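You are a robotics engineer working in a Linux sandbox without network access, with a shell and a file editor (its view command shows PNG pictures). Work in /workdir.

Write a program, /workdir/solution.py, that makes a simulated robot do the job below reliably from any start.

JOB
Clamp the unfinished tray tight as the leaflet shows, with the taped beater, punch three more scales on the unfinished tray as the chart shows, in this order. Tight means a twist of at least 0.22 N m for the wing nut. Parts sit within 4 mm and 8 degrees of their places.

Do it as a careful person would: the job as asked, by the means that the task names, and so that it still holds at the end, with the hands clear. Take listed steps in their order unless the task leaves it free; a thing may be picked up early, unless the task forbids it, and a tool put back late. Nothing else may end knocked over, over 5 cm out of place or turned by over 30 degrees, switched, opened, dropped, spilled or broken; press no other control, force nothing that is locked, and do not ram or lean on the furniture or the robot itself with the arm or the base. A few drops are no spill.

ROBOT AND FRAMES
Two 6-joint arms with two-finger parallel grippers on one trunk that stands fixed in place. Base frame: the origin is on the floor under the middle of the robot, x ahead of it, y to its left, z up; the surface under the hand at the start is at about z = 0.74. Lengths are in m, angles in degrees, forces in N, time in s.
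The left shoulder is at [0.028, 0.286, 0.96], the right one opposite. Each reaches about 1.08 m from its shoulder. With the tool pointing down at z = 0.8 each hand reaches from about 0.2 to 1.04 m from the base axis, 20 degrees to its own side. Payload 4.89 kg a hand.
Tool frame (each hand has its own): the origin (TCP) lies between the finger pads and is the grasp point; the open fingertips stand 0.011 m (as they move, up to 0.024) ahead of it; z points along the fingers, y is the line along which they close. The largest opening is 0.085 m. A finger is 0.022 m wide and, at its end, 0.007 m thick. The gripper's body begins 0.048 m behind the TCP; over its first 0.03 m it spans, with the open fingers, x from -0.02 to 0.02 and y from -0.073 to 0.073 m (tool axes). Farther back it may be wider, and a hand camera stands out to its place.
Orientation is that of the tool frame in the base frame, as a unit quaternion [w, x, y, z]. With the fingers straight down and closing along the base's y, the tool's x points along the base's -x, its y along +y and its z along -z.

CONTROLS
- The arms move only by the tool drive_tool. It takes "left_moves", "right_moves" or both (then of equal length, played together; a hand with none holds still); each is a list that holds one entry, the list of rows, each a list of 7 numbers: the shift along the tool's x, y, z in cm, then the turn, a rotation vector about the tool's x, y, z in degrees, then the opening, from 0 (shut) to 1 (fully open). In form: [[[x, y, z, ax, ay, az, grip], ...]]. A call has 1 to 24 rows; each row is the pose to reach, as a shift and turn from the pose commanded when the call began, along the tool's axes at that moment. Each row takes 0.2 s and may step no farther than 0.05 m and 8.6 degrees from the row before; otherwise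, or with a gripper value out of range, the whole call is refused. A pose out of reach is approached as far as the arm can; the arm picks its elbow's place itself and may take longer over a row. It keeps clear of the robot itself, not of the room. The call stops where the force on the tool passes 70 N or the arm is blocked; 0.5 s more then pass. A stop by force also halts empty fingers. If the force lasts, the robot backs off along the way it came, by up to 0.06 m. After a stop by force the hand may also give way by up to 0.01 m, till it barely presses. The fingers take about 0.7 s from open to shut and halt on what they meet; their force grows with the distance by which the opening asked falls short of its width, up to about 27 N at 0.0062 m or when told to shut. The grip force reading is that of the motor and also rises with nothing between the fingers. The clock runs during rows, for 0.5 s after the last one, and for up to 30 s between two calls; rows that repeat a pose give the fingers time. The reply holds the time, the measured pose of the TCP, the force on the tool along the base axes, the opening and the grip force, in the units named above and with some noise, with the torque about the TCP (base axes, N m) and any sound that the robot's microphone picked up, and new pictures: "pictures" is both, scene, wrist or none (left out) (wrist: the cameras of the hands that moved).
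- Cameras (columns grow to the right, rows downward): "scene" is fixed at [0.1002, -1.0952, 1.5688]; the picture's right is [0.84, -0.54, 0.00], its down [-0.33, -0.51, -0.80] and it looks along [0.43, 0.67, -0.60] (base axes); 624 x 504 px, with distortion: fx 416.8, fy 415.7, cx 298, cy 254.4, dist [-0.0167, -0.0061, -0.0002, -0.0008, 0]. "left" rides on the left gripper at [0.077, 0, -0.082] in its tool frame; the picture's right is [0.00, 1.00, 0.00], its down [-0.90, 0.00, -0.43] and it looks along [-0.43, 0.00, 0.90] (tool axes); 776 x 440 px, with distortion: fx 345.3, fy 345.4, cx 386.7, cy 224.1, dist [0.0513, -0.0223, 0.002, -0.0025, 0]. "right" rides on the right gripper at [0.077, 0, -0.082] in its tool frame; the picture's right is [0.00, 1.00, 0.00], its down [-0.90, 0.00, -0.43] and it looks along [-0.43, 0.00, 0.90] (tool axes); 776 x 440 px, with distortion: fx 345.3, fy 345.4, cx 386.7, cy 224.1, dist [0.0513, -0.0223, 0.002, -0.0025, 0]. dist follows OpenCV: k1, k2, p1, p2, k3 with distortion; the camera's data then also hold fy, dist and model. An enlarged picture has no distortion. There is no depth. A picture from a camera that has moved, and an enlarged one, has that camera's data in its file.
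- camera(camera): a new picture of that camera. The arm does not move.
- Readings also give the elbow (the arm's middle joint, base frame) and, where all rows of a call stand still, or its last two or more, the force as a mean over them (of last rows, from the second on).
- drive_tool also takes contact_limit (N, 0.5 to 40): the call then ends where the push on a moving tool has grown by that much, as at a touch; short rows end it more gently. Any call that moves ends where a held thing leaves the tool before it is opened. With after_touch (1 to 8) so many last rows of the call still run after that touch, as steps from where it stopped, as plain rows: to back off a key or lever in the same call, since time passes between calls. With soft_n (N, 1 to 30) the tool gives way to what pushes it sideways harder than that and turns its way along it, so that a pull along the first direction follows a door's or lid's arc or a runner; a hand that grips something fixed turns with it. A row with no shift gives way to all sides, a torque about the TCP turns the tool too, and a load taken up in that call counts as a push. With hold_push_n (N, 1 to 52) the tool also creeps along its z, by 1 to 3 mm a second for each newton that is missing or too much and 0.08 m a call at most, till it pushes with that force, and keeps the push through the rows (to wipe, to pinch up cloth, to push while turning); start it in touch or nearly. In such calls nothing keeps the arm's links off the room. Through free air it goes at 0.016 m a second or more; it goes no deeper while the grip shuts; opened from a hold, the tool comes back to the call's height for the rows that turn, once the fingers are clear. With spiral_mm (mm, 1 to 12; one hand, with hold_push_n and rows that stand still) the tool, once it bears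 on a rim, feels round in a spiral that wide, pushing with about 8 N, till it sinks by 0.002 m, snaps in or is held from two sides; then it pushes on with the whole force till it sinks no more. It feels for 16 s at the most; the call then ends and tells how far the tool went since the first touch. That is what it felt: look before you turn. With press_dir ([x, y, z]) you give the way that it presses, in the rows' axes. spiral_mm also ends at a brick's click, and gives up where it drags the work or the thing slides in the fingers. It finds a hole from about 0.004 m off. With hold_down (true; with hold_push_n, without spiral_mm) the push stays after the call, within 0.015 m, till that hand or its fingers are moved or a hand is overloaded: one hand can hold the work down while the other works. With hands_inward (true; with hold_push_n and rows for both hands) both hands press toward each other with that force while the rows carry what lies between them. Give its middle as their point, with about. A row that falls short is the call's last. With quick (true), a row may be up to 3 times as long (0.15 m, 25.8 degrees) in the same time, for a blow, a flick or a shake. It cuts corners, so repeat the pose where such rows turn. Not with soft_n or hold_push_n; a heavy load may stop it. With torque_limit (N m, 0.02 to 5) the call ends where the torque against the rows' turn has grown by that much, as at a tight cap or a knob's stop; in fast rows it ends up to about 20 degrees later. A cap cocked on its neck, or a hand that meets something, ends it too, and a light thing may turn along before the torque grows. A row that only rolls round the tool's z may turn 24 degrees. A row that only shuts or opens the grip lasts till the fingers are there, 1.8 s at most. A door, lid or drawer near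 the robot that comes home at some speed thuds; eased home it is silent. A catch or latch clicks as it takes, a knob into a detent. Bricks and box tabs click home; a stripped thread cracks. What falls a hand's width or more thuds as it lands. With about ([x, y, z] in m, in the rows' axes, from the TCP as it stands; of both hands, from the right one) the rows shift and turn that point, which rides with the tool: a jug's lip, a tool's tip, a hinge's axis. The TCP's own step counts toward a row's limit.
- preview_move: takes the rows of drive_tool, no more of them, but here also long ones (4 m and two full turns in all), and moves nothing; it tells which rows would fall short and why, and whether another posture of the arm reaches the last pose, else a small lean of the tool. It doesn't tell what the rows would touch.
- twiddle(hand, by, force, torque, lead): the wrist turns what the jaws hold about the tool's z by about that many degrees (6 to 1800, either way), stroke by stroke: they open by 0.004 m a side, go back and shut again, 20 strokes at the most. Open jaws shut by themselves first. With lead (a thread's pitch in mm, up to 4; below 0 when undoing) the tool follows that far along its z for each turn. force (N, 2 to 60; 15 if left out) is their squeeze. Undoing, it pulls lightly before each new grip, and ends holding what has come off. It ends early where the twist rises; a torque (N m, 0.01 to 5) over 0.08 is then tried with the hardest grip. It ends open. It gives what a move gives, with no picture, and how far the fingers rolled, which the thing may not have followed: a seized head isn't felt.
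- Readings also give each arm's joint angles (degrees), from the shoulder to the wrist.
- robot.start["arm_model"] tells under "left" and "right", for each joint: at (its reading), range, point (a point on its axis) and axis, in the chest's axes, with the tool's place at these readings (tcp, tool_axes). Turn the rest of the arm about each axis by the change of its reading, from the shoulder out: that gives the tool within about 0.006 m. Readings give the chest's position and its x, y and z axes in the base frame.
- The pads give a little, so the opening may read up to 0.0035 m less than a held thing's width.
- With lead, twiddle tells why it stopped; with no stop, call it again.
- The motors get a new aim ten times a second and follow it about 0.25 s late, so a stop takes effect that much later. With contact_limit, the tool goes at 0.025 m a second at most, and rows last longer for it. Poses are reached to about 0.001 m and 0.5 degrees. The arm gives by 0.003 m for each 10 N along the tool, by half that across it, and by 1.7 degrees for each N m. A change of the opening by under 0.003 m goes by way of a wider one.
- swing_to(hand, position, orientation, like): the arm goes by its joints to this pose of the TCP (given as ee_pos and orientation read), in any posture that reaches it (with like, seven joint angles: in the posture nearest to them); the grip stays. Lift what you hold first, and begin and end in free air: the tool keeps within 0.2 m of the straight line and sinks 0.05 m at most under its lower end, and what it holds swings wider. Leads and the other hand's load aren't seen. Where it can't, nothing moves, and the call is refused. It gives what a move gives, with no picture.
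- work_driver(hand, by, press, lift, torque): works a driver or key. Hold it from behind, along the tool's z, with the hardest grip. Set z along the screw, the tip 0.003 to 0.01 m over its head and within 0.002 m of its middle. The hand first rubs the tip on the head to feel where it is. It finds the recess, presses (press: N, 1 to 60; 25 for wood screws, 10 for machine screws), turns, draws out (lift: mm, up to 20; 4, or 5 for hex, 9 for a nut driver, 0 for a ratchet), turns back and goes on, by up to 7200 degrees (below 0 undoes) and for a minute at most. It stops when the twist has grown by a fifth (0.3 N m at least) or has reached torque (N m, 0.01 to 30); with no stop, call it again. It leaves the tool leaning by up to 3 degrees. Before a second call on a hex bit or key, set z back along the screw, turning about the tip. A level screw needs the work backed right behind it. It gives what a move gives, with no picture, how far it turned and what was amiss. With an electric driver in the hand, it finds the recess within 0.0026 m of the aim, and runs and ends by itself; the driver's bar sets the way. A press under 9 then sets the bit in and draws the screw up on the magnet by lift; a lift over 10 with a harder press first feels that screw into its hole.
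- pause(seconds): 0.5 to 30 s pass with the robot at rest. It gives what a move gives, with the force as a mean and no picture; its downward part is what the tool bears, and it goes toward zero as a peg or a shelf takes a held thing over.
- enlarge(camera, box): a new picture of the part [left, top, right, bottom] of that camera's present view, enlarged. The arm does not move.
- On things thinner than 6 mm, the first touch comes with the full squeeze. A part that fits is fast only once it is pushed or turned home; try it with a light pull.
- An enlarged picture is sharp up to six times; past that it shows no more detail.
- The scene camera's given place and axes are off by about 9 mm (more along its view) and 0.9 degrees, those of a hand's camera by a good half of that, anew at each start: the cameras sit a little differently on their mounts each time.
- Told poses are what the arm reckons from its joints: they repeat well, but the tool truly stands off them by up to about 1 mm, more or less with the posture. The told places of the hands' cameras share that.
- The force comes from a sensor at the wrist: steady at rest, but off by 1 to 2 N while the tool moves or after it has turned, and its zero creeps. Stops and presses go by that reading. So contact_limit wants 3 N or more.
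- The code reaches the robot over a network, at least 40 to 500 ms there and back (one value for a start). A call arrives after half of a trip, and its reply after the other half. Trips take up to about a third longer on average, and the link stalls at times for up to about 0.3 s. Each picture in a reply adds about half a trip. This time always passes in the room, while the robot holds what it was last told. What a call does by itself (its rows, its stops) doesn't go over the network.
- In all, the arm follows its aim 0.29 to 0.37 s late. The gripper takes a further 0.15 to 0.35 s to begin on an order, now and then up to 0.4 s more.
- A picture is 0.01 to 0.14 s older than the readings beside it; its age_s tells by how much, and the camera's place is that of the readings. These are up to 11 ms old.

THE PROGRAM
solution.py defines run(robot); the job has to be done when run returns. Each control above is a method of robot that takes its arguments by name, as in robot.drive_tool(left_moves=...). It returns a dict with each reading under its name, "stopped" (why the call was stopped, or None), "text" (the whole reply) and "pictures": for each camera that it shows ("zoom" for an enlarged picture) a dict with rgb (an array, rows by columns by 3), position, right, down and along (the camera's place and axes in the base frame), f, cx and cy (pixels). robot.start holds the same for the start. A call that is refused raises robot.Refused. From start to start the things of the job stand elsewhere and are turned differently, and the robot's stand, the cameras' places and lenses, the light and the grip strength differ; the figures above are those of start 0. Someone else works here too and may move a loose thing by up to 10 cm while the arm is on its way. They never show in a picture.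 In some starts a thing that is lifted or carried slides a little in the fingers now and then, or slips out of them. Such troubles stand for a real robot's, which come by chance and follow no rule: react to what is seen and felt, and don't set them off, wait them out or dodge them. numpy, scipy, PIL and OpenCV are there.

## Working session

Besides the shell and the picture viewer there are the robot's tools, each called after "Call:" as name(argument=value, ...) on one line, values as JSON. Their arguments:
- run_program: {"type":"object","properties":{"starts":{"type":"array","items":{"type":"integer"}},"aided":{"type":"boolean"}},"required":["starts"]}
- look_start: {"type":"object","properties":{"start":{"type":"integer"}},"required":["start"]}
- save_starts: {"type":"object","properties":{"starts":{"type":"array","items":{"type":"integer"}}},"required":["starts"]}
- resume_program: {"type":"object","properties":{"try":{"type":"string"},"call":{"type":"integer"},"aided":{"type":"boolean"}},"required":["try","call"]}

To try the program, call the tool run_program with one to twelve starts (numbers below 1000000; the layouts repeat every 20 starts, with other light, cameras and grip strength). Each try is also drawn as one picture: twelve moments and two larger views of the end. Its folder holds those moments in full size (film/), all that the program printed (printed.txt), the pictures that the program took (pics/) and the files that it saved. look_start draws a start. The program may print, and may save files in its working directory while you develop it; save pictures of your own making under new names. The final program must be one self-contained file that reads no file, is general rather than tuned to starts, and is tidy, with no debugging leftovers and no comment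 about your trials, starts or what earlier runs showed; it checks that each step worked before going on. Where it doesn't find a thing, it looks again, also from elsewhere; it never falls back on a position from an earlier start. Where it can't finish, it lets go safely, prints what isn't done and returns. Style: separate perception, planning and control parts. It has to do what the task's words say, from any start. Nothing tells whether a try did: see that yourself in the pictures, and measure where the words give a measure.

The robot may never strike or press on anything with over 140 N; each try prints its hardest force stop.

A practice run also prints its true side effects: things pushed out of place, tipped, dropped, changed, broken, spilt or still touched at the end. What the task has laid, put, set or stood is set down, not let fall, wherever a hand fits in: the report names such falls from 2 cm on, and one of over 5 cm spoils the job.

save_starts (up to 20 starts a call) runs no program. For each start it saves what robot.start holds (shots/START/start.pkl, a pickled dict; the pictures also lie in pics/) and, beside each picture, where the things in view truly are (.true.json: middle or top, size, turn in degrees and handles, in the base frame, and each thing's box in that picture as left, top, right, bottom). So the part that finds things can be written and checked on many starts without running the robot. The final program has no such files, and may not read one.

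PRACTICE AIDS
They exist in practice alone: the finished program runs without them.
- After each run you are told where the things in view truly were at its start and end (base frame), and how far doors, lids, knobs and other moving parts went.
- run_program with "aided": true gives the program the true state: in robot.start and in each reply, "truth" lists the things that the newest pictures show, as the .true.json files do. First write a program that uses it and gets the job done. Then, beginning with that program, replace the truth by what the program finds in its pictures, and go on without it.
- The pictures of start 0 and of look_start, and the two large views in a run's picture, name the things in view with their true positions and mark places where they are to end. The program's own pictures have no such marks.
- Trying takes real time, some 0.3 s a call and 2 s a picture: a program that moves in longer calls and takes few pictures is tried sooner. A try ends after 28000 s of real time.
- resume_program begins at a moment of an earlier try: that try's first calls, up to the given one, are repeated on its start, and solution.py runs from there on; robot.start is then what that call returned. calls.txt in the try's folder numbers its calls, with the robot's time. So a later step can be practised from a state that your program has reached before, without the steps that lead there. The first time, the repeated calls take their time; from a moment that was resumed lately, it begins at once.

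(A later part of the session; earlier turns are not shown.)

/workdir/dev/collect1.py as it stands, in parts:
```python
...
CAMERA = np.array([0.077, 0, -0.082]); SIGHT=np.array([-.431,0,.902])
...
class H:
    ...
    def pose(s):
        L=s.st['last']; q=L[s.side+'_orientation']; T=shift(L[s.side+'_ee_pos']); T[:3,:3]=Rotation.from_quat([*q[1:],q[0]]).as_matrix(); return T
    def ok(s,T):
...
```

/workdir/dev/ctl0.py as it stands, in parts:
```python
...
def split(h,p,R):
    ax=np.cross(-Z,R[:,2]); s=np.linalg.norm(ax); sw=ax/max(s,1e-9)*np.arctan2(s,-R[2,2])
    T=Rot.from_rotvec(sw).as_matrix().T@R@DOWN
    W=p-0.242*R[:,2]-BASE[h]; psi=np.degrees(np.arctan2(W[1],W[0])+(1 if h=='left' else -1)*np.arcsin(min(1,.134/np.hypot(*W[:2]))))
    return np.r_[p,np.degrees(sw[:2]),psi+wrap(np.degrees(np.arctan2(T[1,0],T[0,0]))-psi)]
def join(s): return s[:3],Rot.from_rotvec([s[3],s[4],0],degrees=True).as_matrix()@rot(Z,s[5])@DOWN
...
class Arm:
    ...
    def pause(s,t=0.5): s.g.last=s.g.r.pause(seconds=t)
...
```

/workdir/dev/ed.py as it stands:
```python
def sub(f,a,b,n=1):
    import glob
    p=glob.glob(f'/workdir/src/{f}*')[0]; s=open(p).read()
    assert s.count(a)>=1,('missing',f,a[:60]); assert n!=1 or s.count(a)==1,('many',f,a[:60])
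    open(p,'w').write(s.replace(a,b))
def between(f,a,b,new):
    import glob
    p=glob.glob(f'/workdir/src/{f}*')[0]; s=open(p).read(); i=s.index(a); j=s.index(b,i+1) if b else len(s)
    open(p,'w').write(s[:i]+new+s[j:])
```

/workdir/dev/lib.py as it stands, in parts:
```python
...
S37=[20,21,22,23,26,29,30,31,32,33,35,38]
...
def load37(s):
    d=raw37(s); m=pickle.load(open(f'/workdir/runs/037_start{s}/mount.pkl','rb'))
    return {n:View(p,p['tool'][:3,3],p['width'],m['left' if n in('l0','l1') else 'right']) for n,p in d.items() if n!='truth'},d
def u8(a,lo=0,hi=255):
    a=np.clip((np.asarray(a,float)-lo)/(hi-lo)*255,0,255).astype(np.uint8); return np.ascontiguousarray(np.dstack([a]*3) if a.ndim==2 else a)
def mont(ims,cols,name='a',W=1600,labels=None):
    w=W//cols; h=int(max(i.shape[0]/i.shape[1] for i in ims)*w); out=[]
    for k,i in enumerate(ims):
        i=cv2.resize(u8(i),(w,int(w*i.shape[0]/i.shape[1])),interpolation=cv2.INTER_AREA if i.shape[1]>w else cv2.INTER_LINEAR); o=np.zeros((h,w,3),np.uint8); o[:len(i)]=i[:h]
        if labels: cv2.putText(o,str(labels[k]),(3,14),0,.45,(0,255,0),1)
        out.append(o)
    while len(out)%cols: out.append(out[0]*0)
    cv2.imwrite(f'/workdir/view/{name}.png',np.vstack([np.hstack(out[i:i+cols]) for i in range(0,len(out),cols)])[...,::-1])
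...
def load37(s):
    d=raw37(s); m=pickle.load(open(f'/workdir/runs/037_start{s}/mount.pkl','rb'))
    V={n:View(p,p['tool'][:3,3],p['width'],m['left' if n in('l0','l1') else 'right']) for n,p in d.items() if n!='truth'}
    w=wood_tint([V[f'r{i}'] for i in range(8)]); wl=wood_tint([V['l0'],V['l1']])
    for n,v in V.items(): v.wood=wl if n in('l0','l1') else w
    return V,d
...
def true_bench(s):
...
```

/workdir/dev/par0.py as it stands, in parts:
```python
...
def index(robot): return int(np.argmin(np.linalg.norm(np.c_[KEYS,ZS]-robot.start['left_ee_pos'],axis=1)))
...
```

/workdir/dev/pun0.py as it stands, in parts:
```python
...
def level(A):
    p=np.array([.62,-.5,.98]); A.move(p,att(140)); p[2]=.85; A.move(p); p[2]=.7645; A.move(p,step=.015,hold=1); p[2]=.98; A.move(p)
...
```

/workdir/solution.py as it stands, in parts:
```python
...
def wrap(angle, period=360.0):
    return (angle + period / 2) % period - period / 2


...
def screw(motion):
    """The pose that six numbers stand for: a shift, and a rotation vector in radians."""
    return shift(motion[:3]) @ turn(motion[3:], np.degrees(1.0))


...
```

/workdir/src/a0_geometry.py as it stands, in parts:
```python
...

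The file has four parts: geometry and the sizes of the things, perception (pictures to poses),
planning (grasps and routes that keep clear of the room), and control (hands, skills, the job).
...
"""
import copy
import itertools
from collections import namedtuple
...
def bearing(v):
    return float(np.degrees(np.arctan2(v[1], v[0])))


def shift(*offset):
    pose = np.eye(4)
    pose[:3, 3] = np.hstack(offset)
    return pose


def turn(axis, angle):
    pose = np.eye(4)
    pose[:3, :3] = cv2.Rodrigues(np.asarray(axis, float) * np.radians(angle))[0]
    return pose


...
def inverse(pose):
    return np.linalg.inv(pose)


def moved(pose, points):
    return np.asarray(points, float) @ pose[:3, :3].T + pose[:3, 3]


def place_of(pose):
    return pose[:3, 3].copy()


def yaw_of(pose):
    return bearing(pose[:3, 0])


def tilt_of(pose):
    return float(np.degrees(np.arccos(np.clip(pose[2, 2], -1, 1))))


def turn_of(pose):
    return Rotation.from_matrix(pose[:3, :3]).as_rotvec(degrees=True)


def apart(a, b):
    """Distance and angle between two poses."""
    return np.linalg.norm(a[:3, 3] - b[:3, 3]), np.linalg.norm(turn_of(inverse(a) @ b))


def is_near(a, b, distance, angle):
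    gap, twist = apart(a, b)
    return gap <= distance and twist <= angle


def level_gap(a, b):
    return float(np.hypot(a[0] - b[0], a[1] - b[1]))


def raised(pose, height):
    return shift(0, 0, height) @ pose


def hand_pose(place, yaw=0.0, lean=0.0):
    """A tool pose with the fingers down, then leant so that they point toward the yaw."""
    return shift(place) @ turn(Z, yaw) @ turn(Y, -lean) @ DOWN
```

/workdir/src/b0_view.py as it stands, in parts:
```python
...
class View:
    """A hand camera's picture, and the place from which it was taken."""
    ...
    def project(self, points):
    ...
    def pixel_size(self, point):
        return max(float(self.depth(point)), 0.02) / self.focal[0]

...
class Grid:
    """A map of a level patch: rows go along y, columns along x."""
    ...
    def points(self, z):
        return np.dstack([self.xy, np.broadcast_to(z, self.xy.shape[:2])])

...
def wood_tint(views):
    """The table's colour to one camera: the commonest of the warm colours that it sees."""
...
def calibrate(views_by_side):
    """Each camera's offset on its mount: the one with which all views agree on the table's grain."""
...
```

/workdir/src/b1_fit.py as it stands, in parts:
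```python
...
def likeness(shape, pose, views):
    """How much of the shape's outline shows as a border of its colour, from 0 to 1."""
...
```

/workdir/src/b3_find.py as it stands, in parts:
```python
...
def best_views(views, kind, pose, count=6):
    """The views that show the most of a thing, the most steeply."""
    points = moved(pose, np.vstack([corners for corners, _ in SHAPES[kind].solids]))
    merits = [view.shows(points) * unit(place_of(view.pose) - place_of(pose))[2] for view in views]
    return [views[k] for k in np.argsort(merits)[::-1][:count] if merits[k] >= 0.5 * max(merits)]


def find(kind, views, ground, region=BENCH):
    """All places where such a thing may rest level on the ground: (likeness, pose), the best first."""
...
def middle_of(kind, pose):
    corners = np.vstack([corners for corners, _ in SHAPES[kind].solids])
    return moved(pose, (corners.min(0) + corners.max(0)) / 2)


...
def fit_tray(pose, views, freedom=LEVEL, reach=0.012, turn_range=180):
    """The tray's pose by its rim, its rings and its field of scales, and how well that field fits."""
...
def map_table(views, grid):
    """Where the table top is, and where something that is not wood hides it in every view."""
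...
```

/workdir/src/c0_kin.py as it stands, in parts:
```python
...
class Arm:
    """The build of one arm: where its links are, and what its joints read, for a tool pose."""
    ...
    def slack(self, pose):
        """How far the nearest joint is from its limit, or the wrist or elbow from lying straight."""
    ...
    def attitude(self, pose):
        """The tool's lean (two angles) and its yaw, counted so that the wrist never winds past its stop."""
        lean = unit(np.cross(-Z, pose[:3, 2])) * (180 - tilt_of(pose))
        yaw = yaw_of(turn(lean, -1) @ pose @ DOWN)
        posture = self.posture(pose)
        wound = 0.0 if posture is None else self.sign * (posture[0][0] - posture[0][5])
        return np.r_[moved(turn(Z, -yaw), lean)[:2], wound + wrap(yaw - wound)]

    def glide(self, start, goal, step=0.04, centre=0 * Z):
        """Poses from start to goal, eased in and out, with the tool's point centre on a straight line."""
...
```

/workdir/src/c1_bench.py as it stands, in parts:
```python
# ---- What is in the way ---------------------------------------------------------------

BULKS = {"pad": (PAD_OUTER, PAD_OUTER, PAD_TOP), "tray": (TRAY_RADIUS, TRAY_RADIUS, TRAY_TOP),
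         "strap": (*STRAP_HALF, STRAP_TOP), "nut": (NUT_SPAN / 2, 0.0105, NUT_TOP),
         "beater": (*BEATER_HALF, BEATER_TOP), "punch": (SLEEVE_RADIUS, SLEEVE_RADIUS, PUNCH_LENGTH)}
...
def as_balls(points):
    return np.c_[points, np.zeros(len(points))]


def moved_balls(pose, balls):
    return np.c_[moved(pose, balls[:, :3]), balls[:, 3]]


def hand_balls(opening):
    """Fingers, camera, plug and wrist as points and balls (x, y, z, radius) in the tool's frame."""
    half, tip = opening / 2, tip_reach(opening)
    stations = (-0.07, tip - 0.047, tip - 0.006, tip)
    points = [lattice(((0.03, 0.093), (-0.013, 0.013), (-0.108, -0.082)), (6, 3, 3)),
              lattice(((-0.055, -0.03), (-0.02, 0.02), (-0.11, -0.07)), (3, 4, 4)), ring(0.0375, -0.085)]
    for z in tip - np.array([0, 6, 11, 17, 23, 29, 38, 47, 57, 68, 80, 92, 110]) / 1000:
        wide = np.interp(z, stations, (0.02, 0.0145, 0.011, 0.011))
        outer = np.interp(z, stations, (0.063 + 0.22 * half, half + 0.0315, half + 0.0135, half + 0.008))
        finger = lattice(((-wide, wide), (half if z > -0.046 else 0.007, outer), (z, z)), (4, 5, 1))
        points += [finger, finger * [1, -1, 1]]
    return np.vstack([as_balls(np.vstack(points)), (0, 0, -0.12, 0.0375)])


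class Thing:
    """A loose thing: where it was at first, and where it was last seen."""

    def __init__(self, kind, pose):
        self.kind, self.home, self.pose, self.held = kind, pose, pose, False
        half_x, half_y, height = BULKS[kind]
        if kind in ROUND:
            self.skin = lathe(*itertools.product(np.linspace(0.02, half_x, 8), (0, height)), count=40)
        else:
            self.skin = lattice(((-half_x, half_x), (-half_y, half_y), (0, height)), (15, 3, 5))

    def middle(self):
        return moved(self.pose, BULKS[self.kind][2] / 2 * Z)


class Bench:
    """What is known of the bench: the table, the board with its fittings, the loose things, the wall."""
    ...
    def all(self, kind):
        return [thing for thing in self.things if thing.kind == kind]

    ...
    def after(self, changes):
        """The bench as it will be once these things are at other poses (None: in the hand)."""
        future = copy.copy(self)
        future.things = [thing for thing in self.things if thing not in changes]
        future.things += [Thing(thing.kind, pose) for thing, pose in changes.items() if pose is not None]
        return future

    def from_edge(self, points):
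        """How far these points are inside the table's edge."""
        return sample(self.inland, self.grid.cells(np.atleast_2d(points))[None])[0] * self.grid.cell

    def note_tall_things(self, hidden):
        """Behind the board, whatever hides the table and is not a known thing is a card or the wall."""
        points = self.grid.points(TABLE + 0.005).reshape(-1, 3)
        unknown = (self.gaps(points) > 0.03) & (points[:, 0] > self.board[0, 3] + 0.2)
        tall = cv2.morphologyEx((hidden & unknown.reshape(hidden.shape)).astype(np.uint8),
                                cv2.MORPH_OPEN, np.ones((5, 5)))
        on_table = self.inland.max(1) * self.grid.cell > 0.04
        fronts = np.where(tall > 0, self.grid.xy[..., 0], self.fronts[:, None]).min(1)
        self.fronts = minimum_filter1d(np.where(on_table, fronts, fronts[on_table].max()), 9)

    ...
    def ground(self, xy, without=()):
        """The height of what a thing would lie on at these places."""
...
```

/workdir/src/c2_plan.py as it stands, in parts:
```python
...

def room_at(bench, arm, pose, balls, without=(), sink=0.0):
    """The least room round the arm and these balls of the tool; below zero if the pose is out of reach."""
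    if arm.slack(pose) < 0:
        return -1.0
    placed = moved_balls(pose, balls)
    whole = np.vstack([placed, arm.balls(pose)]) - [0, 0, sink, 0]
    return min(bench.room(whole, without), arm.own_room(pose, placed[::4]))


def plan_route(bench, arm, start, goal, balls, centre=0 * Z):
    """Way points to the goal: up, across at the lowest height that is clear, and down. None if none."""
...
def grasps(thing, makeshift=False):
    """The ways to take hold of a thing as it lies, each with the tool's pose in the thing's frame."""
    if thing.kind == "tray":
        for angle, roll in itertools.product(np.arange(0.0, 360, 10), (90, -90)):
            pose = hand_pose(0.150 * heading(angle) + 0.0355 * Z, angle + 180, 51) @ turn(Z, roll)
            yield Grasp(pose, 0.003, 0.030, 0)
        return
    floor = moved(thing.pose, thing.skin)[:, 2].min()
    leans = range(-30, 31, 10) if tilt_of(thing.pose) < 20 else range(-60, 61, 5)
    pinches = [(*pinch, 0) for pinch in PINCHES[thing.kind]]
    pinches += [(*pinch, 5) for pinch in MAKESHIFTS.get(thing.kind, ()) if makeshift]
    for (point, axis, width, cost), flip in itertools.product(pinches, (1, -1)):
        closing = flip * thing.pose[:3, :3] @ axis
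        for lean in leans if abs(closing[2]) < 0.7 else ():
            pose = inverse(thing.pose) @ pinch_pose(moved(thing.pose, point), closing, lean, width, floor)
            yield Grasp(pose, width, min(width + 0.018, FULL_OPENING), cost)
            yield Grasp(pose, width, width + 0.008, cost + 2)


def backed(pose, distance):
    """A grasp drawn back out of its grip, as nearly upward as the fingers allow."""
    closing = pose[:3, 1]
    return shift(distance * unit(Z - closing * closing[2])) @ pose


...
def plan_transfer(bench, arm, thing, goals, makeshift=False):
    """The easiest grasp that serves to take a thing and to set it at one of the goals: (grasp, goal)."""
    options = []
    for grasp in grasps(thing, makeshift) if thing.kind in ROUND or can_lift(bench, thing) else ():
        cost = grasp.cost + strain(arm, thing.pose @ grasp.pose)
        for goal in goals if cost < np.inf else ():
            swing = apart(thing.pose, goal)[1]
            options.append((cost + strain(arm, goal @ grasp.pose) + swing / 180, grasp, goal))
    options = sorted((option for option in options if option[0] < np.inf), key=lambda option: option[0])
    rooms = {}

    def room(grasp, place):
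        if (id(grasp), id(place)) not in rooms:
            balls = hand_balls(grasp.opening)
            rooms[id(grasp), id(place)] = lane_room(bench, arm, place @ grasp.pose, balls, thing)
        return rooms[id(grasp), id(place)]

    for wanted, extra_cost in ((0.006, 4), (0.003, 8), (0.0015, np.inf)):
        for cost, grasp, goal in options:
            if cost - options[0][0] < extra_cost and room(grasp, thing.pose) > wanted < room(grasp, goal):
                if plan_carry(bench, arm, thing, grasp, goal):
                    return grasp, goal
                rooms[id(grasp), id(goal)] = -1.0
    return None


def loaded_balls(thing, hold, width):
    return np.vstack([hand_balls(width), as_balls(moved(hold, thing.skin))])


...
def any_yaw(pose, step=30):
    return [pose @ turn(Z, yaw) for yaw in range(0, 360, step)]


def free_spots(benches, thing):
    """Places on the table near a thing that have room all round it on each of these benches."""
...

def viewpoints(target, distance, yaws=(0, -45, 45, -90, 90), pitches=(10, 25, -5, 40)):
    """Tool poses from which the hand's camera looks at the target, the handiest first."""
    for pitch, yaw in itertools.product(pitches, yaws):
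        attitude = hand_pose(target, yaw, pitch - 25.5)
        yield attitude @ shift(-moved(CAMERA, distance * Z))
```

```bash
cd /workdir; cat > src/d0_hand.py <<'E'
# ======================================================================================
# Control
# ======================================================================================


class Trouble(Exception):
    """A step did not go as it should; it may be tried again."""


class Hand:
    """One arm, with its gripper and its camera."""

    def __init__(self, robot, side, readings):
        self.robot, self.side, self.readings = robot, side, readings
        self.arm = Arm(side, robot.start)
        self.opening = FULL_OPENING
        self.mount = self.wood = None
        self.load = self.hold = self.held_width = None

    def reading(self, name):
        return np.array(self.readings[f"{self.side}_{name}"], float)

    @property
    def pose(self):
        pose = shift(self.reading("ee_pos"))
        pose[:3, :3] = Rotation.from_quat(np.roll(self.reading("orientation"), -1)).as_matrix()
        return pose

    @property
    def width(self):
        return float(self.reading("width"))

    def drive(self, changes, openings=None, **options):
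        """One call through these changes of the present pose. Tells whether something stopped it."""
        rows = [[float(value) for value in (*100 * place_of(change), *turn_of(change), opening / FULL_OPENING)]
                for change, opening in zip(changes, openings or itertools.repeat(self.opening))]
        try:
            self.readings.update(self.robot.drive_tool(**{f"{self.side}_moves": [rows]}, **options))
        except self.robot.Refused as refusal:
            raise Trouble(f"a move was refused: {refusal}") from refusal
        if self.load:
            self.check_load()
        return bool(self.readings["stopped"])

    def check_load(self):
        thing = self.load
        thing.pose = self.pose @ self.hold
        if "left the tool" in (self.readings["stopped"] or ""):
            self.readings.update(self.robot.pause(seconds=1.0), stopped="slip")
        if self.width < 0.0012:
            self.forget_load(lost=True)
            raise Trouble(f"the {thing.kind} slipped out of the fingers")
        if self.width < self.held_width - 0.005:
            self.held_width = self.width
            raise Trouble(f"the {thing.kind} has turned in the fingers")

    def follow(self, poses, **options):
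        for first in range(0, len(poses), 22):
            here = inverse(self.pose)
            if self.drive([here @ pose for pose in poses[first:first + 22]], **options):
                return True
        return False

    def move(self, *way, step=0.04):
        """Go through free air by these way points."""
        centre = place_of(self.hold) if self.load else 0 * Z
        step = min(step, 0.03) if self.load else step
        poses = []
        for start, goal in zip((self.pose, *way), way):
            poses += self.arm.glide(start, goal, step, centre)
        if self.follow(poses + [way[-1]]):
            raise Trouble(f"the {self.side} hand was stopped on its way")
        if not is_near(self.pose, way[-1], 0.01, 4):
            raise Trouble(f"the {self.side} hand fell short of its goal")

    def touch(self, goal, force=5.0, step=0.0025):
        """Feel the way to the goal. Tells whether the tool met something."""
        return self.follow(self.arm.glide(self.pose, goal, step) + [goal], contact_limit=force)

    def grip(self, opening):
        self.opening = opening
        self.drive([np.eye(4)])

    def take_load(self, thing, hold):
        self.load, self.hold, self.held_width, thing.held = thing, hold, self.width, True

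    def forget_load(self, lost=False):
        self.load.held, self.load.lost, self.load = False, lost, None

    def view(self, point=None, radius=None):
        """A picture from this hand's camera: all of it, or enlarged to this radius round a point."""
        if point is None:
            picture = self.robot.camera(camera=self.side)["pictures"][self.side]
        else:
            whole = self.robot.start["pictures"][self.side]
            size = np.array(whole["rgb"].shape[1::-1])
            x, y, depth = moved(inverse(self.pose @ CAMERA @ self.mount), point)
            half = size * np.clip(whole["f"] * radius / depth / size[1], 1 / 12, 1 / 2)
            middle = np.clip(whole["f"] * np.array([x, y]) / depth + (whole["cx"], whole["cy"]), half, size - half)
            corners = [int(value) for value in (*middle - half, *middle + half)]
            picture = self.robot.enlarge(camera=self.side, box=corners)["pictures"]["zoom"]
        return View(picture, self.reading("ee_pos"), self.width, self.mount, self.wood)


E
cat > src/d1_skills.py <<'E'
# ---- Looking and carrying --------------------------------------------------------------

SURVEY = {"left": [((0.50, 0.10, 1.13), 0, -15), ((0.55, 0.12, 1.13), -85, -15)],
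          "right": [((0.42, -0.66, 1.13), 0, -20), ((0.62, -0.68, 1.14), 0, -12), ((0.58, -0.62, 1.14), -90, -8),
                    ((0.58, -0.52, 1.14), 90, -15), ((0.56, -0.20, 1.14), 90, 0), ((0.42, -0.12, 1.14), 0, -25),
                    ((0.56, -0.10, 1.14), -80, -8), ((0.56, -0.10, 1.14), 0, -5)]}
REST = {"left": hand_pose((0.36, 0.56, 1.12)), "right": hand_pose((0.45, -0.66, 1.10))}
SURE = 0.45
HOVER = 0.055


class Worker:
    """Both hands at the bench, with the skills to find, take and set down loose things."""

    def __init__(self, robot):
        readings = dict(robot.start)
        self.left, self.right = Hand(robot, "left", readings), Hand(robot, "right", readings)
        self.bench = None

    def survey(self):
        """Look over the whole table, calibrate both cameras on its grain, and find all the things."""
        views = {}
        self.right.move(hand_pose(*SURVEY["right"][0]))
        for hand in (self.left, self.right):
            views[hand.side] = []
            for viewpoint in SURVEY[hand.side]:
                hand.move(hand_pose(*viewpoint))
                views[hand.side].append(hand.view())
            if hand is self.left:
                hand.move(REST["left"])
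        mounts, agreeing = calibrate(views)
        if agreeing < 200:
            raise Trouble("the views of the table do not agree")
        for hand in (self.left, self.right):
            hand.mount, hand.wood = mounts[hand.side], wood_tint(views[hand.side])
            for view in views[hand.side]:
                view.wood = hand.wood
        self.bench = read_bench(views["left"] + views["right"])
        if self.bench is None:
            raise Trouble("the clamping board is not in view")

    def measure_studs(self):
        """See each stud from two sides: that gives its place, and the camera's error close to the hand."""
        hand, sightings = self.right, []
        for stud in self.bench.studs:
            outward = bearing(place_of(stud) - hand.arm.base)
            sightings.append([])
            for yaw in sorted((outward - 100, outward + 70), key=lambda a: abs(a - hand.arm.attitude(hand.pose)[2])):
                self.travel(hand, hand_pose(place_of(stud) + 0.06 * Z, yaw, -8))
                sightings[-1].append(hand.view(place_of(stud) - 0.015 * Z, 0.035))
        self.bench.studs, hand.mount = locate_studs(self.bench.studs, sightings, hand.mount)
        first, second = map(place_of, self.bench.studs)
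        self.bench.board = shift((first + second) / 2 - STUD_TOP * Z) @ turn(Z, bearing(first - second) - 90)

    def route(self, hand, goal):
        if hand.load:
            balls, centre = loaded_balls(hand.load, hand.hold, hand.width), place_of(hand.hold)
        else:
            balls, centre = hand_balls(max(hand.opening, hand.width)), 0 * Z
        return plan_route(self.bench, hand.arm, hand.pose, goal, balls, centre)

    def travel(self, hand, goal):
        """Go to the goal by a clear route; the way down is a move of its own, for a true aim."""
        way = self.route(hand, goal)
        if way is None:
            raise Trouble(f"there is no clear way for the {hand.side} hand")
        hand.move(*way[:-1])
        if not is_near(way[-2], goal, 0.001, 1):
            hand.move(goal, step=0.025)

    def look_round(self, hand, point, distance, radius, yaws):
        """Views of a place from each of these sides, as far as the hand gets there."""
        views, balls = [], hand_balls(FULL_OPENING)
        hand.opening = FULL_OPENING
        for yaw in yaws:
            for pose in viewpoints(point, distance, yaw):
                if room_at(self.bench, hand.arm, pose, balls, sink=0.015) > TRAVEL_ROOM and self.route(hand, pose):
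                    self.travel(hand, pose)
                    views.append(hand.view(point, radius))
                    break
        return views

    def search(self, hand, thing):
        """Find a thing that is not where it was: near that place first, then all over the table."""
        size = max(BULKS[thing.kind])
        for place in search_places(self.bench, thing):
            views = self.look_round(hand, place, 0.40, 0.25, (80, 0, -80))
            region = place[:2] - size - 0.2, place[:2] + size + 0.2
            for _, pose in candidates(self.bench, thing, views, region)[:3]:
                middle = middle_of(thing.kind, pose)
                near = self.look_round(hand, middle, 0.24 + size, size + 0.025, (-60, 30))
                score, pose = examine(self.bench, thing, pose, near)
                if score > SURE:
                    thing.pose, thing.lost = pose, False
                    return
        raise Trouble(f"the {thing.kind} is nowhere to be seen")

    def confirm(self, hand, thing):
        """Look from where the hand is that a thing lies as believed, and take in its exact pose."""
        view = hand.view(thing.middle(), max(BULKS[thing.kind]) + 0.025)
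        score, pose = refit(thing.kind, thing.pose, [view])
        if score < SURE:
            thing.lost = True
            raise Trouble(f"the {thing.kind} is no longer where it was")
        thing.pose = pose

    def take(self, hand, thing, grasp):
        planned = thing.pose
        hand.opening = max(grasp.opening, 0.05) if thing.kind == "strap" and not grasp.cost else grasp.opening
        self.travel(hand, backed(planned @ grasp.pose, HOVER))
        self.confirm(hand, thing)
        if not is_near(planned @ grasp.pose, thing.pose @ grasp.pose, 0.006, 10):
            raise Trouble(f"the {thing.kind} lies otherwise than planned for")
        goal = thing.pose @ grasp.pose
        hand.opening = grasp.opening
        hand.move(backed(goal, 0.025), step=0.02)
        if hand.touch(goal, 8.0, 0.004) and not is_near(hand.pose, goal, 0.003, 5):
            thing.lost = True
            raise Trouble(f"the fingers met something on their way to the {thing.kind}")
        hand.grip(0)
        if not max(0.0012, grasp.width - 0.006) < hand.width < grasp.width + 0.005:
            thing.lost = True
            hand.grip(grasp.opening)
            raise Trouble(f"the fingers did not close on the {thing.kind} as they should")
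        hand.take_load(thing, inverse(hand.pose) @ thing.pose)

    def look_at_load(self, hand):
        thing = hand.load
        view = hand.view(thing.middle(), max(BULKS[thing.kind]) + 0.02)
        thing.pose = refit_held(thing.kind, thing.pose, view)
        hand.hold = inverse(hand.pose) @ thing.pose

    def put(self, hand, goal, opening):
        """Carry the held thing over the goal, lower it till it is borne, let go, and look at it."""
        thing = hand.load
        above = raised(goal, entry_height(self.bench, thing, goal))
        self.travel(hand, raised(above, 0.012) @ inverse(hand.hold))
        self.look_at_load(hand)
        hand.move(above @ inverse(hand.hold), step=0.01)
        for _ in range(2):
            hand.touch(raised(hand.pose, goal[2, 3] - thing.pose[2, 3] - 0.008))
            if thing.pose[2, 3] < goal[2, 3] + 0.005:
                break
            hand.drive([np.eye(4)] * 2, hold_push_n=5, spiral_mm=5, press_dir=list(-hand.pose[2, :3]))
        else:
            raise Trouble(f"the {thing.kind} does not go down into its place")
        hand.forget_load()
        thing.pose = goal
        hand.grip(opening)
        hand.move(backed(hand.pose, HOVER), step=0.02)
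        self.confirm(hand, thing)

    def plan_aside(self, hand, thing, benches):
        goals = [goal for spot in free_spots(benches, thing)[:3] for goal in any_yaw(spot, 45)]
        return plan_transfer(self.bench, hand.arm, thing, goals, makeshift=True)

    def transfer(self, hand, thing, plan):
        if plan is None:
            raise Trouble(f"there is no way to take the {thing.kind}")
        grasp, goal = plan
        self.take(hand, thing, grasp)
        self.put(hand, goal, grasp.opening)

    def bring(self, thing, goals, distance, angle):
        """One try at having a thing lie at one of its goals; it is laid aside first if it lies badly."""
        hand = self.right
        if thing.lost:
            self.search(hand, thing)
        if not any(is_near(thing.pose, goal, distance, angle) for goal in goals):
            plan = plan_transfer(self.bench, hand.arm, thing, goals)
            self.transfer(hand, thing, plan or self.plan_aside(hand, thing, [self.bench]))
        return any(is_near(thing.pose, goal, distance, angle) for goal in goals)

    def let_go(self, hand):
        """Leave the hand empty and in free air; what it holds is set down on a free part of the table."""
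        if hand.load:
            thing = hand.load
            for spot in free_spots([self.bench], thing):
                goal = shift(place_of(spot) - thing.middle() + 0.06 * Z) @ hand.pose
                if hand.arm.slack(raised(goal, -0.06)) > 0 and self.route(hand, goal):
                    self.travel(hand, goal)
                    break
            hand.touch(raised(hand.pose, TABLE - hand.pose[2, 3]), 4.0)
            hand.forget_load(lost=True)
        if hand.opening == 0:
            hand.grip(min(hand.width + 0.014, FULL_OPENING))
        if hand.pose[2, 3] < TABLE + 0.2:
            hand.move(backed(hand.pose, HOVER), step=0.02)

    def persist(self, step, *arguments, tries=8):
        """Try a step till it tells that it is done; after trouble, free the right hand first."""
        for _ in range(tries):
            try:
                if step(*arguments):
                    return
            except Trouble as trouble:
                print(f"Trying again: {trouble}.")
                with contextlib.suppress(Trouble):
                    self.let_go(self.right)
        raise Trouble("it did not work in several tries")


E
cat > src/d2_clamp.py <<'E'
# ---- Clamping the tray -----------------------------------------------------------------

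THREAD_START, NUT_SEAT, THREAD_PITCH = -0.0152, -0.0227, 0.00125
TIGHT = 0.5


class Clamping:
    """The leaflet's steps: the pad, the tray, two straps, two wing nuts."""

    def __init__(self, worker):
        self.worker, self.bench, self.hand = worker, worker.bench, worker.right
        self.tray_seat = self.bench.board @ shift(0, 0, BOARD_TOP + PAD_TOP) @ turn(Z, -90)
        self.nuts = []

    def seats(self, kind, stud):
        stud = shift(place_of(stud)) @ turn(Z, yaw_of(self.bench.board) + 90)
        if kind == "strap":
            return any_yaw(raised(stud, HEEL_TOP - STUD_TOP), 180)
        return any_yaw(raised(stud, THREAD_START), 30)

    def lay_pad(self):
        goals = any_yaw(raised(self.bench.board, BOARD_TOP), 30)
        self.worker.persist(self.worker.bring, self.bench.one("pad"), goals, 0.003, 16)

    def keep_in_reach(self, part):
        """Lay a part aside if the tray, once it is on the pad, would leave no room to take it."""
        if part.lost:
            self.worker.search(self.hand, part)
        later = self.bench.after({self.bench.one("tray"): self.tray_seat})
        if plan_transfer(later, self.hand.arm, part, self.seats(part.kind, self.bench.studs[0])):
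            return True
        self.worker.transfer(self.hand, part, self.worker.plan_aside(self.hand, part, [self.bench, later]))
        return False

    def lay_tray(self):
        for part in self.bench.all("nut") + self.bench.all("strap"):
            self.worker.persist(self.keep_in_reach, part)
        self.worker.persist(self.worker.bring, self.bench.one("tray"), [self.tray_seat], 0.002, 3)

    def fit_pair(self, kind, angle):
        """Put one part of this kind over each stud, the left one on the left."""
        parts = sorted(self.bench.all(kind), key=lambda part: -part.pose[1, 3])
        for part, stud in zip(parts, self.bench.studs):
            self.worker.persist(self.worker.bring, part, self.seats(kind, stud), 0.003, angle)
        return parts

    def lay_straps(self):
        self.fit_pair("strap", 6)

    def start_nuts(self):
        self.nuts = list(zip(self.fit_pair("nut", 16), self.bench.studs))

    def over_nut(self, nut, stud, offset, lowest):
        """The upright hand on the stud's axis at the nut's height, turned by offset from its wings."""
        ahead = bearing(place_of(stud) - self.hand.arm.base) - 15
        yaw = ahead + lowest + (yaw_of(nut.pose) + offset - ahead - lowest) % 180
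        return hand_pose((*stud[:2, 3], nut.pose[2, 3] + 0.0285), yaw), yaw - ahead - lowest

    def reach_nut(self, nut, stud, offset, lowest, opening):
        """See how the wings stand and bring the open fingers down round them."""
        hand = self.hand
        hand.opening = 0.06
        self.worker.travel(hand, raised(self.over_nut(nut, stud, offset, lowest)[0], HOVER))
        nut.pose = wing_pose(nut.pose, hand.view(nut.middle(), 0.045))
        if nut.pose is None:
            raise Trouble("the wing nut is not to be seen on its stud")
        goal, stroke = self.over_nut(nut, stud, offset, lowest)
        hand.opening = opening
        hand.move(raised(goal, 0.03), step=0.04)
        if hand.touch(goal, 8.0, 0.004):
            raise Trouble("the fingers met the wing nut")
        return stroke

    def run_down(self, nut, stud, depth):
        """Turn a nut by half turns, pinched by its wing tips, till it bears or is this deep on the stud."""
        hand = self.hand
        stroke = self.reach_nut(nut, stud, 90, -90, 0.058)
        hand.grip(0)
        while True:
            if hand.width < 0.04:
                raise Trouble("the fingers missed the wing tips")
            before = hand.pose
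            rolls = [turn(Z, angle) for angle in np.linspace(0, stroke, int(stroke / 23) + 2)[1:]]
            bears = hand.drive(rolls, torque_limit=0.12)
            turned = apart(before, hand.pose)[1]
            nut.pose = raised(nut.pose, -THREAD_PITCH * turned / 360) @ turn(Z, -turned)
            if bears or nut.pose[2, 3] < stud[2, 3] + depth:
                break
            stroke = 180
            back = [turn(Z, angle) for angle in np.linspace(0, -180, 9)]
            axis = shift(stud[:2, 3], nut.pose[2, 3] + 0.0285)
            sunk = shift(place_of(inverse(hand.pose) @ axis)) @ back[-1]
            hand.drive(back + [sunk, sunk], [0.058] * 10 + [0])
        hand.grip(0.058)
        hand.move(raised(hand.pose, 0.04))
        return bears or depth > NUT_SEAT

    def tighten(self, nut, stud):
        """Turn a nut with both fingers as a fork behind its wings, till the wrist feels it tight."""
        hand = self.hand
        stroke = self.reach_nut(nut, stud, 0, -20, 0.028) + 140
        hand.drive([turn(Z, 15), turn(Z, 30), turn(Z, 30)])
        idle, twist, turned = hand.reading("ft_torque")[2], 0.0, 30
        while twist < TIGHT and turned < stroke - 24:
            before = hand.pose
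            hand.drive([turn(Z, angle) for angle in range(1, 25)], torque_limit=max(TIGHT - twist, 0.05))
            twist = abs(hand.reading("ft_torque")[2] - idle)
            turned += max(apart(before, hand.pose)[1], 1)
        nut.pose = nut.pose @ turn(Z, min(0, 44 - turned))
        hand.drive([turn(Z, -20)])
        hand.drive([turn(Z, -10)])
        hand.move(raised(hand.pose, 0.04))
        return twist >= TIGHT

    def tighten_nuts(self):
        """Bring both nuts down before either is tightened, so that the tray stays level."""
        first, second = self.nuts
        self.worker.persist(self.run_down, *first, NUT_SEAT + 0.0008, tries=4)
        for nut in (second, first):
            self.worker.persist(self.run_down, *nut, NUT_SEAT - 0.004, tries=4)
        for nut in (first, second, first):
            self.worker.persist(self.tighten, *nut)


E
cat > src/c3_read.py <<'E'
E
cd dev; python - <<'E'
from ed import *
sub('c1','self.kind, self.home, self.pose, self.held = kind, pose, pose, False','self.kind, self.home, self.pose = kind, pose, pose\n        self.held = self.lost = False')
sub('c2','''    leans = range(-30, 31, 10) if tilt_of(thing.pose) < 20 else range(-60, 61, 5)
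''','''    most = 30 if makeshift else 10 if thing.kind == "beater" else 20
    leans = range(-most, most + 1, 10) if tilt_of(thing.pose) < 20 else range(-60, 61, 5)
''')
sub('c2','for wanted, extra_cost in ((0.006, 4), (0.003, 8), (0.0015, np.inf)):','for wanted, extra_cost in ((0.008, 4), (0.004, np.inf), (0.0015, np.inf if makeshift else 0)):')
between('c2','def viewpoints',None,'''def entry_height(bench, thing, goal):
    """How far over its goal a thing is still well clear of all that it has to pass on its way down."""
    skin = moved_balls(goal, as_balls(thing.skin))
    heights = np.arange(0.008, 0.2, 0.003)
    return next((height for height in heights if bench.room(skin + [0, 0, height, 0], (thing,)) > 0.02), 0.2)


def viewpoints(target, distance, yaw):
    """Tool poses from which the hand's camera looks at the target from about this side."""
    for extra, pitch in itertools.product((0, 25, -25), (25, 10, 40, -10)):
        yield hand_pose(target, yaw + extra, pitch - 25.5) @ shift(-moved(CAMERA, distance * Z))


def search_places(bench, thing):
    """Where to look for a lost thing: under its last known place, then over the rest of the table."""
    last = np.r_[thing.middle()[:2], TABLE]
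    places = Grid(bench.board[:2, 3] - (0.08, 0.9), bench.board[:2, 3] + (0.3, 0.3), 0.28).points(TABLE)
    return [last] + sorted((place for place in places.reshape(-1, 3) if bench.from_edge(place)[0] > 0.05),
                           key=lambda place: level_gap(place, last))


''')
E
rm /workdir/src/c3_read.py
```

```text
(no output)
```

```bash
cd /workdir; python - <<'E'
s=open('src/c1_bench.py').read()
i=s.index('def hand_balls'); j=s.index('class Thing')
hb=s[i:j]; s=s[:i]+s[j:]
s=s.replace('# ---- What is in the way ---------------------------------------------------------------','# ---- What is known of the bench -------------------------------------------------------')
open('src/b4_bench.py','w').write(s)
p=open('src/c2_plan.py').read().replace('def room_at(',hb+'def room_at('); open('src/c2_plan.py','w').write(p)
E
rm src/c1_bench.py
cat > src/b5_read.py <<'E'
# ---- Reading the bench ----------------------------------------------------------------

COUNTS = {"tray": 1, "pad": 1, "beater": 1, "strap": 2, "nut": 2}
COARSE, FINE = (0.012, 0.006, 0.003), (0.0015, 0.001)


def flat_ground(xy):
    return np.full(xy.shape[:-1], TABLE)


def candidates(bench, thing, views, region=BENCH):
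    """Where the thing may be, leaving out places off the table, on a card, or taken by another thing."""
    carriers = [thing] + [other for other in bench.things if other.kind in ROUND or other.lost]
    found = []
    for score, pose in find(thing.kind, views, lambda xy: bench.ground(xy, (thing,)), region):
        middle = middle_of(thing.kind, pose)
        free = bench.room(as_balls([middle]), carriers) > -0.01
        if score > 0.12 and free and bench.from_edge(middle)[0] > 0:
            found.append((score, pose))
    return found


def read_bench(views):
    """The bench as the survey shows it. A thing that does not show is marked as lost."""
    boards, punches = find("board", views, flat_ground), find("standing punch", views, flat_ground)
    if not boards or not punches or boards[0][0] < 0.35:
        return None
    board, grid = boards[0][1], Grid(*BENCH, 0.005)
    top, hidden = map_table(views, grid)
    bench = Bench(shift(place_of(board)) @ turn(Z, wrap(yaw_of(board), 180)), grid, top)
    bench.block = shift(punches[0][1][:2, 3], TABLE) @ turn(Z, yaw_of(bench.board))
    bench.things.append(Thing("punch", raised(bench.block, HOLE_FLOOR)))
    for kind, count in COUNTS.items():
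        if kind == "strap":
            bench.note_tall_things(hidden)
        poses = [pose for _, pose in candidates(bench, Thing(kind, board), views) if pose[2, 3] < TABLE + 0.001]
        for k in range(count):
            thing = Thing(kind, poses[k] if k < len(poses) else board)
            thing.lost = k >= len(poses)
            if kind == "tray":
                thing.pose = fit_tray(thing.pose, best_views(views, kind, thing.pose, 3))[1]
            bench.things.append(thing)
    return bench


def locate_studs(studs, sightings, mount, far=0.47):
    """The studs' places, and the mount turned about a far point so that the near views agree too."""
    terms, offsets = [], []
    for k, (stud, views) in enumerate(zip(studs, sightings)):
        for view in views:
            seen = fit(SHAPES["stud"], stud, [view], (0.003, 0.0015, 0.0008), np.array([0.003, 0.003, 0, 0, 0, 0]))
            terms.append(np.c_[np.eye(2, 4, 2 * k), view.tool[:2, :2]])
            offsets.append((seen - stud)[:2, 3])
    *errors, bias = np.linalg.lstsq(np.vstack(terms), np.hstack(offsets), rcond=None)[0].reshape(3, 2)
    nudge = np.cross(Z, bias @ CAMERA[:2, :3]) / (far - sightings[0][0].depth(place_of(studs[0])))
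    return ([shift(error, 0) @ stud for error, stud in zip(errors, studs)],
            mount @ screw(np.r_[far * Z, nudge]) @ shift(-far * Z))


def refit(kind, pose, views, freedom=LEVEL):
    """A thing's exact pose near the believed one, and how well it fits there."""
    if kind == "tray":
        return fit_tray(pose, views, freedom)
    pose = fit(SHAPES[kind], pose, views, COARSE + FINE, freedom)
    return likeness(SHAPES[kind], pose, views), pose


def examine(bench, thing, guess, views):
    """From close views, how a thing lies at a guessed place: level in one of its ways, or leaning."""
    middle, size = middle_of(thing.kind, guess)[:2], max(BULKS[thing.kind]) + 0.04
    found = candidates(bench, thing, views, (middle - size, middle + size)) if views else []
    if not found:
        return 0.0, guess
    level = refit(thing.kind, found[0][1], views)
    leaning = refit(thing.kind, fit(SHAPES[thing.kind], level[1], views, (size / 5, size / 8), FREE), views, FREE)
    return leaning if leaning[0] > level[0] + 0.03 and not is_near(level[1], leaning[1], 0.002, 3) else level


def refit_held(kind, pose, view):
    """A held thing's pose. It can slide along the pads and turn between them; a wide one also sags."""
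    shape = SHAPES[kind]
    if kind == "tray":
        return fit_tray(pose, [view], FREE, turn_range=20)[1]
    sag = 0.05 if kind == "pad" else 0
    slid = fit(shape, pose, [view], COARSE + FINE, np.array([0.01, 0.001, 0.01, sag, 0.2, 0]), view.tool)
    kept = fit(shape, pose, [view], FINE, np.array([0.001, 0.001, 0, 0, 0, 0]))
    return slid if likeness(shape, slid, [view]) > likeness(shape, kept, [view]) + 0.05 else kept


def wing_pose(pose, view):
    """The pose of a nut on its stud, however its wings stand, and how well it fits."""
    spin = np.array([0.001, 0.001, 0, 0, 0, 0.5])
    return max((refit("nut", pose @ turn(Z, yaw), [view], spin) for yaw in range(0, 180, 30)),
               key=lambda entry: entry[0])


E
cat > src/d9_job.py <<'E'
# ---- The job ---------------------------------------------------------------------------


def look_over(worker):
    worker.survey()
    for thing in worker.bench.things:
        if thing.lost:
            worker.search(worker.right, thing)
            thing.home = thing.pose
    worker.measure_studs()
    return True


def run(robot):
    worker = Worker(robot)
    worker.persist(look_over, worker, tries=3)
    clamping = Clamping(worker)
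    for step in (clamping.lay_pad, clamping.lay_tray, clamping.lay_straps, clamping.start_nuts,
                 clamping.tighten_nuts):
        step()
    worker.travel(worker.right, REST["right"])
E
cat > dev/log.py <<'E'

# ================= DEV ONLY =================
import pickle, time, traceback
np.set_printoptions(precision=4,suppress=True,linewidth=200)
D=dict(n=0,views={},truth=[],log=[],W=None)
def log(*a,show=False):
    t=D['W'].right.readings['time_s'] if D['W'] else 0
    s=f'{t:6.1f} '+' '.join(str(x) for x in a); D['log'].append(s)
    if show: print(s)
def ps(T): return f'({T[0,3]*1000:.1f},{T[1,3]*1000:.1f},{T[2,3]*1000:.1f} y{yaw_of(T):.1f} t{tilt_of(T):.1f})'
def terr(th):
    c=[t for t in D['truth'] if th.kind in t['name']]
    if not c: return 'no truth'
    t=min(c,key=lambda t:np.linalg.norm(t['centre']-th.middle()))
    return f"err{((th.middle()-t['centre'])*1000).round(1)} yaw{wrap(yaw_of(th.pose)-t['yaw'],180 if th.kind in('nut','strap') else 360):.1f} tilt {tilt_of(th.pose):.1f}/{t['tilt']}"
class Spy:
    def __init__(s,r): s.r=r; s.start=r.start; s.Refused=r.Refused
    def __getattr__(s,n):
        def f(**k):
            D['n']+=1; o=getattr(s.r,n)(**k)
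            if n in('camera','enlarge'): D['truth']=o.get('truth') or []; D['pic']=list(o['pictures'].values())[0]
            ex=[l for l in o['text'].split('\n') if l.startswith('heard')]
            if o.get('stopped') or ex: log('   call',D['n'],[x for x in k if 'moves' not in x],(o['stopped'] or '')[:110],ex or '')
            return o
        return f
def patch(cls,name,after=None,before=None):
    f=getattr(cls,name)
    def g(*a,**k):
        if before: before(*a,**k)
        r=None
        try: r=f(*a,**k); return r
        except Trouble as e: r='!'+str(e); raise
        finally:
            if after: after(r,*a,**k)
    setattr(cls,name,g)
def keep(v,h,*a,**k):
    p=dict(D['pic']); p['rgb']=cv2.imencode('.png',np.asarray(p['rgb'],np.uint8))[1]
    D['views'][D['n']]=dict(pic=p,args=(h.reading('ee_pos'),h.width,h.mount,h.wood),side=h.side,truth=D['truth'],things=[(t.kind,t.pose) for t in D['W'].bench.things] if D['W'].bench else [])
patch(Worker,'__init__',lambda r,w,*a:D.update(W=w))
patch(Hand,'view',keep)
patch(Worker,'survey',lambda r,w:log('survey',r,*[f'{t.kind}{"LOST" if t.lost else ps(t.pose)}' for t in w.bench.things],'fronts',(np.percentile(w.bench.fronts,[0,100])-w.bench.board[0,3]).round(3)))
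patch(Worker,'measure_studs',lambda r,w:log('studs',r,*map(ps,w.bench.studs),ps(w.bench.board)))
patch(Worker,'confirm',lambda r,w,h,t:log(' confirm',D['n'],t.kind,f'{D.get("score",0):.2f}',ps(t.pose),terr(t),r or ''))
patch(Worker,'look_at_load',lambda r,w,h:log(' load',D['n'],h.load.kind,'slid',(1000*(h.hold-D['hold'])[:3,3]).round(1),f'{apart(h.hold,D["hold"])[1]:.1f}',terr(h.load)),lambda w,h:D.update(hold=h.hold))
patch(Worker,'take',lambda r,w,h,t,g:log('take',D['n'],t.kind,ps(h.pose),'w',h.width,'cost',g.cost,r or ''))
patch(Worker,'put',lambda r,w,h,g,*a:log('put',D['n'],ps(g),r or ''))
patch(Worker,'search',lambda r,w,h,t:log('search',D['n'],t.kind,ps(t.pose),terr(t),r or ''))
patch(Hand,'touch',lambda r,h,g,*a,**k:log('  touch',r,'left',(1000*(h.pose-g)[:3,3]).round(1),'F',h.reading('ft_force')))
patch(Clamping,'reach_nut',lambda r,c,n,*a:log(' nut',D['n'],r,terr(n)))
patch(Clamping,'run_down',lambda r,c,n,s,d:log('run_down',D['n'],r,f'{(n.pose[2,3]-s[2,3])*1000:.1f}'))
patch(Clamping,'tighten',lambda r,c,n,s:log('tighten',D['n'],r))
patch(Hand,'drive',lambda r,h,*a,**k:k.get('torque_limit') and log('  roll',f'{yaw_of(h.pose):.1f}','w',h.width,'F',h.reading('ft_force'),'T',h.reading('ft_torque')))
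_refit=refit
def refit(*a,**k):
    r=_refit(*a,**k); D['score']=r[0]; return r
_run=run
def run(robot):
    t0=time.process_time()
    try: (globals().get('experiment') or _run)(Spy(robot))
    except Exception: log('EXC',traceback.format_exc()[-700:],show=True)
    log('end calls',D['n'],f'cpu {time.process_time()-t0:.0f}',show=True)
    open('log.txt','w').write('\n'.join(D['log'])+'\n'); pickle.dump(D['views'],open('views.pkl','wb'))
E
cat > build.sh <<'E'
#!/bin/bash
# build.sh [final | extra.py ...]
cd /workdir
if [ "$1" = final ]; then cat src/*.py > solution.py; else cat src/*.py dev/log.py "$@" > solution.py; fi
python -c "import ast;ast.parse(open('/workdir/solution.py').read())"; python -m pyflakes solution.py 2>/dev/null | grep -v redefinition; wc -l solution.py
E
chmod +x build.sh; cd dev; python - <<'E'
from ed import *
sub('a0','import copy\n','import contextlib\nimport copy\n')
sub('d2','''        nut.pose = wing_pose(nut.pose, hand.view(nut.middle(), 0.045))
        if nut.pose is None:
            raise Trouble("the wing nut is not to be seen on its stud")
''','''        score, pose = wing_pose(nut.pose, hand.view(nut.middle(), 0.045))
        if score < 0.3:
            raise Trouble("the wing nut is not to be seen on its stud")
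        nut.pose = pose
''')
E
cat > t7.py <<'E'
from lib import *
from multiprocessing import Pool
def job(s):
    V,d=load37(s); t0=time.process_time(); b=read_bench([V[n] for n in V if n[0] in 'rl']); tb,_=true_bench(s%20); o=f'{s} {time.process_time()-t0:.0f}s fr {(np.percentile(b.fronts,[0,50,100])-b.board[0,3]).round(2)}'
    for t in b.things:
        u=min(tb.all(t.kind),key=lambda u:level_gap(u.middle(),t.middle())); o+=f' {t.kind}{"LOST" if t.lost else ""} {1000*level_gap(u.middle(),t.middle()):.0f}/{wrap(yaw_of(u.pose)-yaw_of(t.pose),{"nut":180,"strap":180,"pad":.1}.get(t.kind,360)):.0f}'
    return o
if __name__=='__main__':
    with Pool(2) as P:
        for o in P.imap(job,S37): print(o)
E
export OMP_NUM_THREADS=1 OPENBLAS_NUM_THREADS=1; time python t7.py; ../build.sh; python -m pyflakes --version; df -h /workdir | tail -1
```

```text
20 22s fr [0.37 0.6  0.66] punch 1/0 tray 1/-1 pad 1/0 beater 2/0 strap 1/-0 strap 1/0 nut 0/-1 nut 1/2
21 21s fr [0.36 0.59 0.66] punch 1/-0 tray 1/-1 pad 2/0 beater 1/0 strap 1/0 strap 1/-0 nut 1/-0 nut 1/1
22 23s fr [0.35 0.59 0.61] punch 1/0 tray 1/-1 pad 0/0 beater 1/1 strap 1/-0 strap 1/0 nut 1/2 nut 1/1
23 21s fr [0.38 0.56 0.56] punch 0/0 tray 1/-1 pad 1/0 beater 1/-1 strap 1/-0 strap 1/0 nut 1/0 nut 1/0
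26 21s fr [0.34 0.59 0.71] punch 1/0 tray 1/-0 pad 1/-0 beater 1/-1 strap 0/-0 strap 3/1 nut 1/-0 nut 2/-2
29 22s fr [0.36 0.56 0.56] punch 1/-0 tray 1/0 pad 0/0 beater 2/-0 strap 1/1 strap 2/0 nut 2/0 nut 1/-0
30 22s fr [0.36 0.59 0.66] punch 2/-0 tray 2/-0 pad 2/0 beater 1/-0 strap 2/0 strap 1/-1 nut 1/1 nut 1/1
31 23s fr [0.37 0.59 0.66] punch 2/-0 tray 1/-1 pad 1/-0 beater 1/-0 strap 2/0 strap 1/-1 nut 1/0 nut 0/1
32 21s fr [0.38 0.56 0.56] punch 0/0 tray 1/-0 pad 0/0 beater 0/0 strap 1/1 strap 1/0 nut 0/0 nut 603/8
33 22s fr [0.38 0.59 0.66] punch 1/-0 tray 0/0 pad 0/0 beater 2/0 strap 1/0 strap 1/-0 nut 1/-0 nut 1/-1
35 18s fr [0.37 0.59 0.61] punch 2/-0 tray 0/-0 pad 0/0 beater 2/1 strap 0/1 strap 0/1 nut 1/-1 nut 1/-1
38 19s fr [0.37 0.59 0.61] punch 0/0 tray 1/-1 pad 0/0 beater 1/0 strap 0/0 strap 1/-0 nut 1/0 nut 1/0
1712 solution.py
/dev/vda        252G  3.3G   78G   5% /
real	2m14.059s
user	4m13.990s
sys	0m3.826s
python3.13: No module named pyflakes
```

```bash
cd /workdir/dev; python - <<'E'
from ed import *
sub('b4','''        self.fronts = minimum_filter1d(np.where(on_table, fronts, fronts[on_table].max()), 9)''','''        wall = np.percentile(fronts[on_table], 60)
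        self.fronts = minimum_filter1d(np.where(on_table, np.minimum(fronts, wall), wall), 9)''')
E
cat > t7.py <<'E'
from lib import *
V,d=load37(32); vs=[V[n] for n in V if n[0] in 'rl']; tb,_=true_bench(12)
print([place_of(t.pose) for t in tb.all('nut')],place_of(tb.one('tray').pose),place_of(tb.board))
ims=[]
for s,p in find('nut',vs,flat_ground)[:4]:
    print(round(s,2),place_of(p))
    for v in (best_views(vs,'nut',p)*6)[:6]:
        px=v.project(moved(p,[0,0,.012])); h=int(.15/v.pixel_size(place_of(p))); ims.append(cv2.getRectSubPix(u8(v.rgb),(h,h),tuple(map(float,px))))
mont(ims,12)
E
python t7.py
```

```text
[array([0.406, 0.024, 0.74 ]), array([ 0.391, -0.301,  0.74 ])] [ 0.866 -0.556  0.74 ] [ 0.555 -0.08   0.74 ]
0.83 [ 0.3909 -0.3009  0.74  ]
0.53 [0.4056 0.0244 0.74  ]
0.25 [ 0.9679 -0.708   0.7505]
0.25 [ 0.9803 -0.4271  0.74  ]
```

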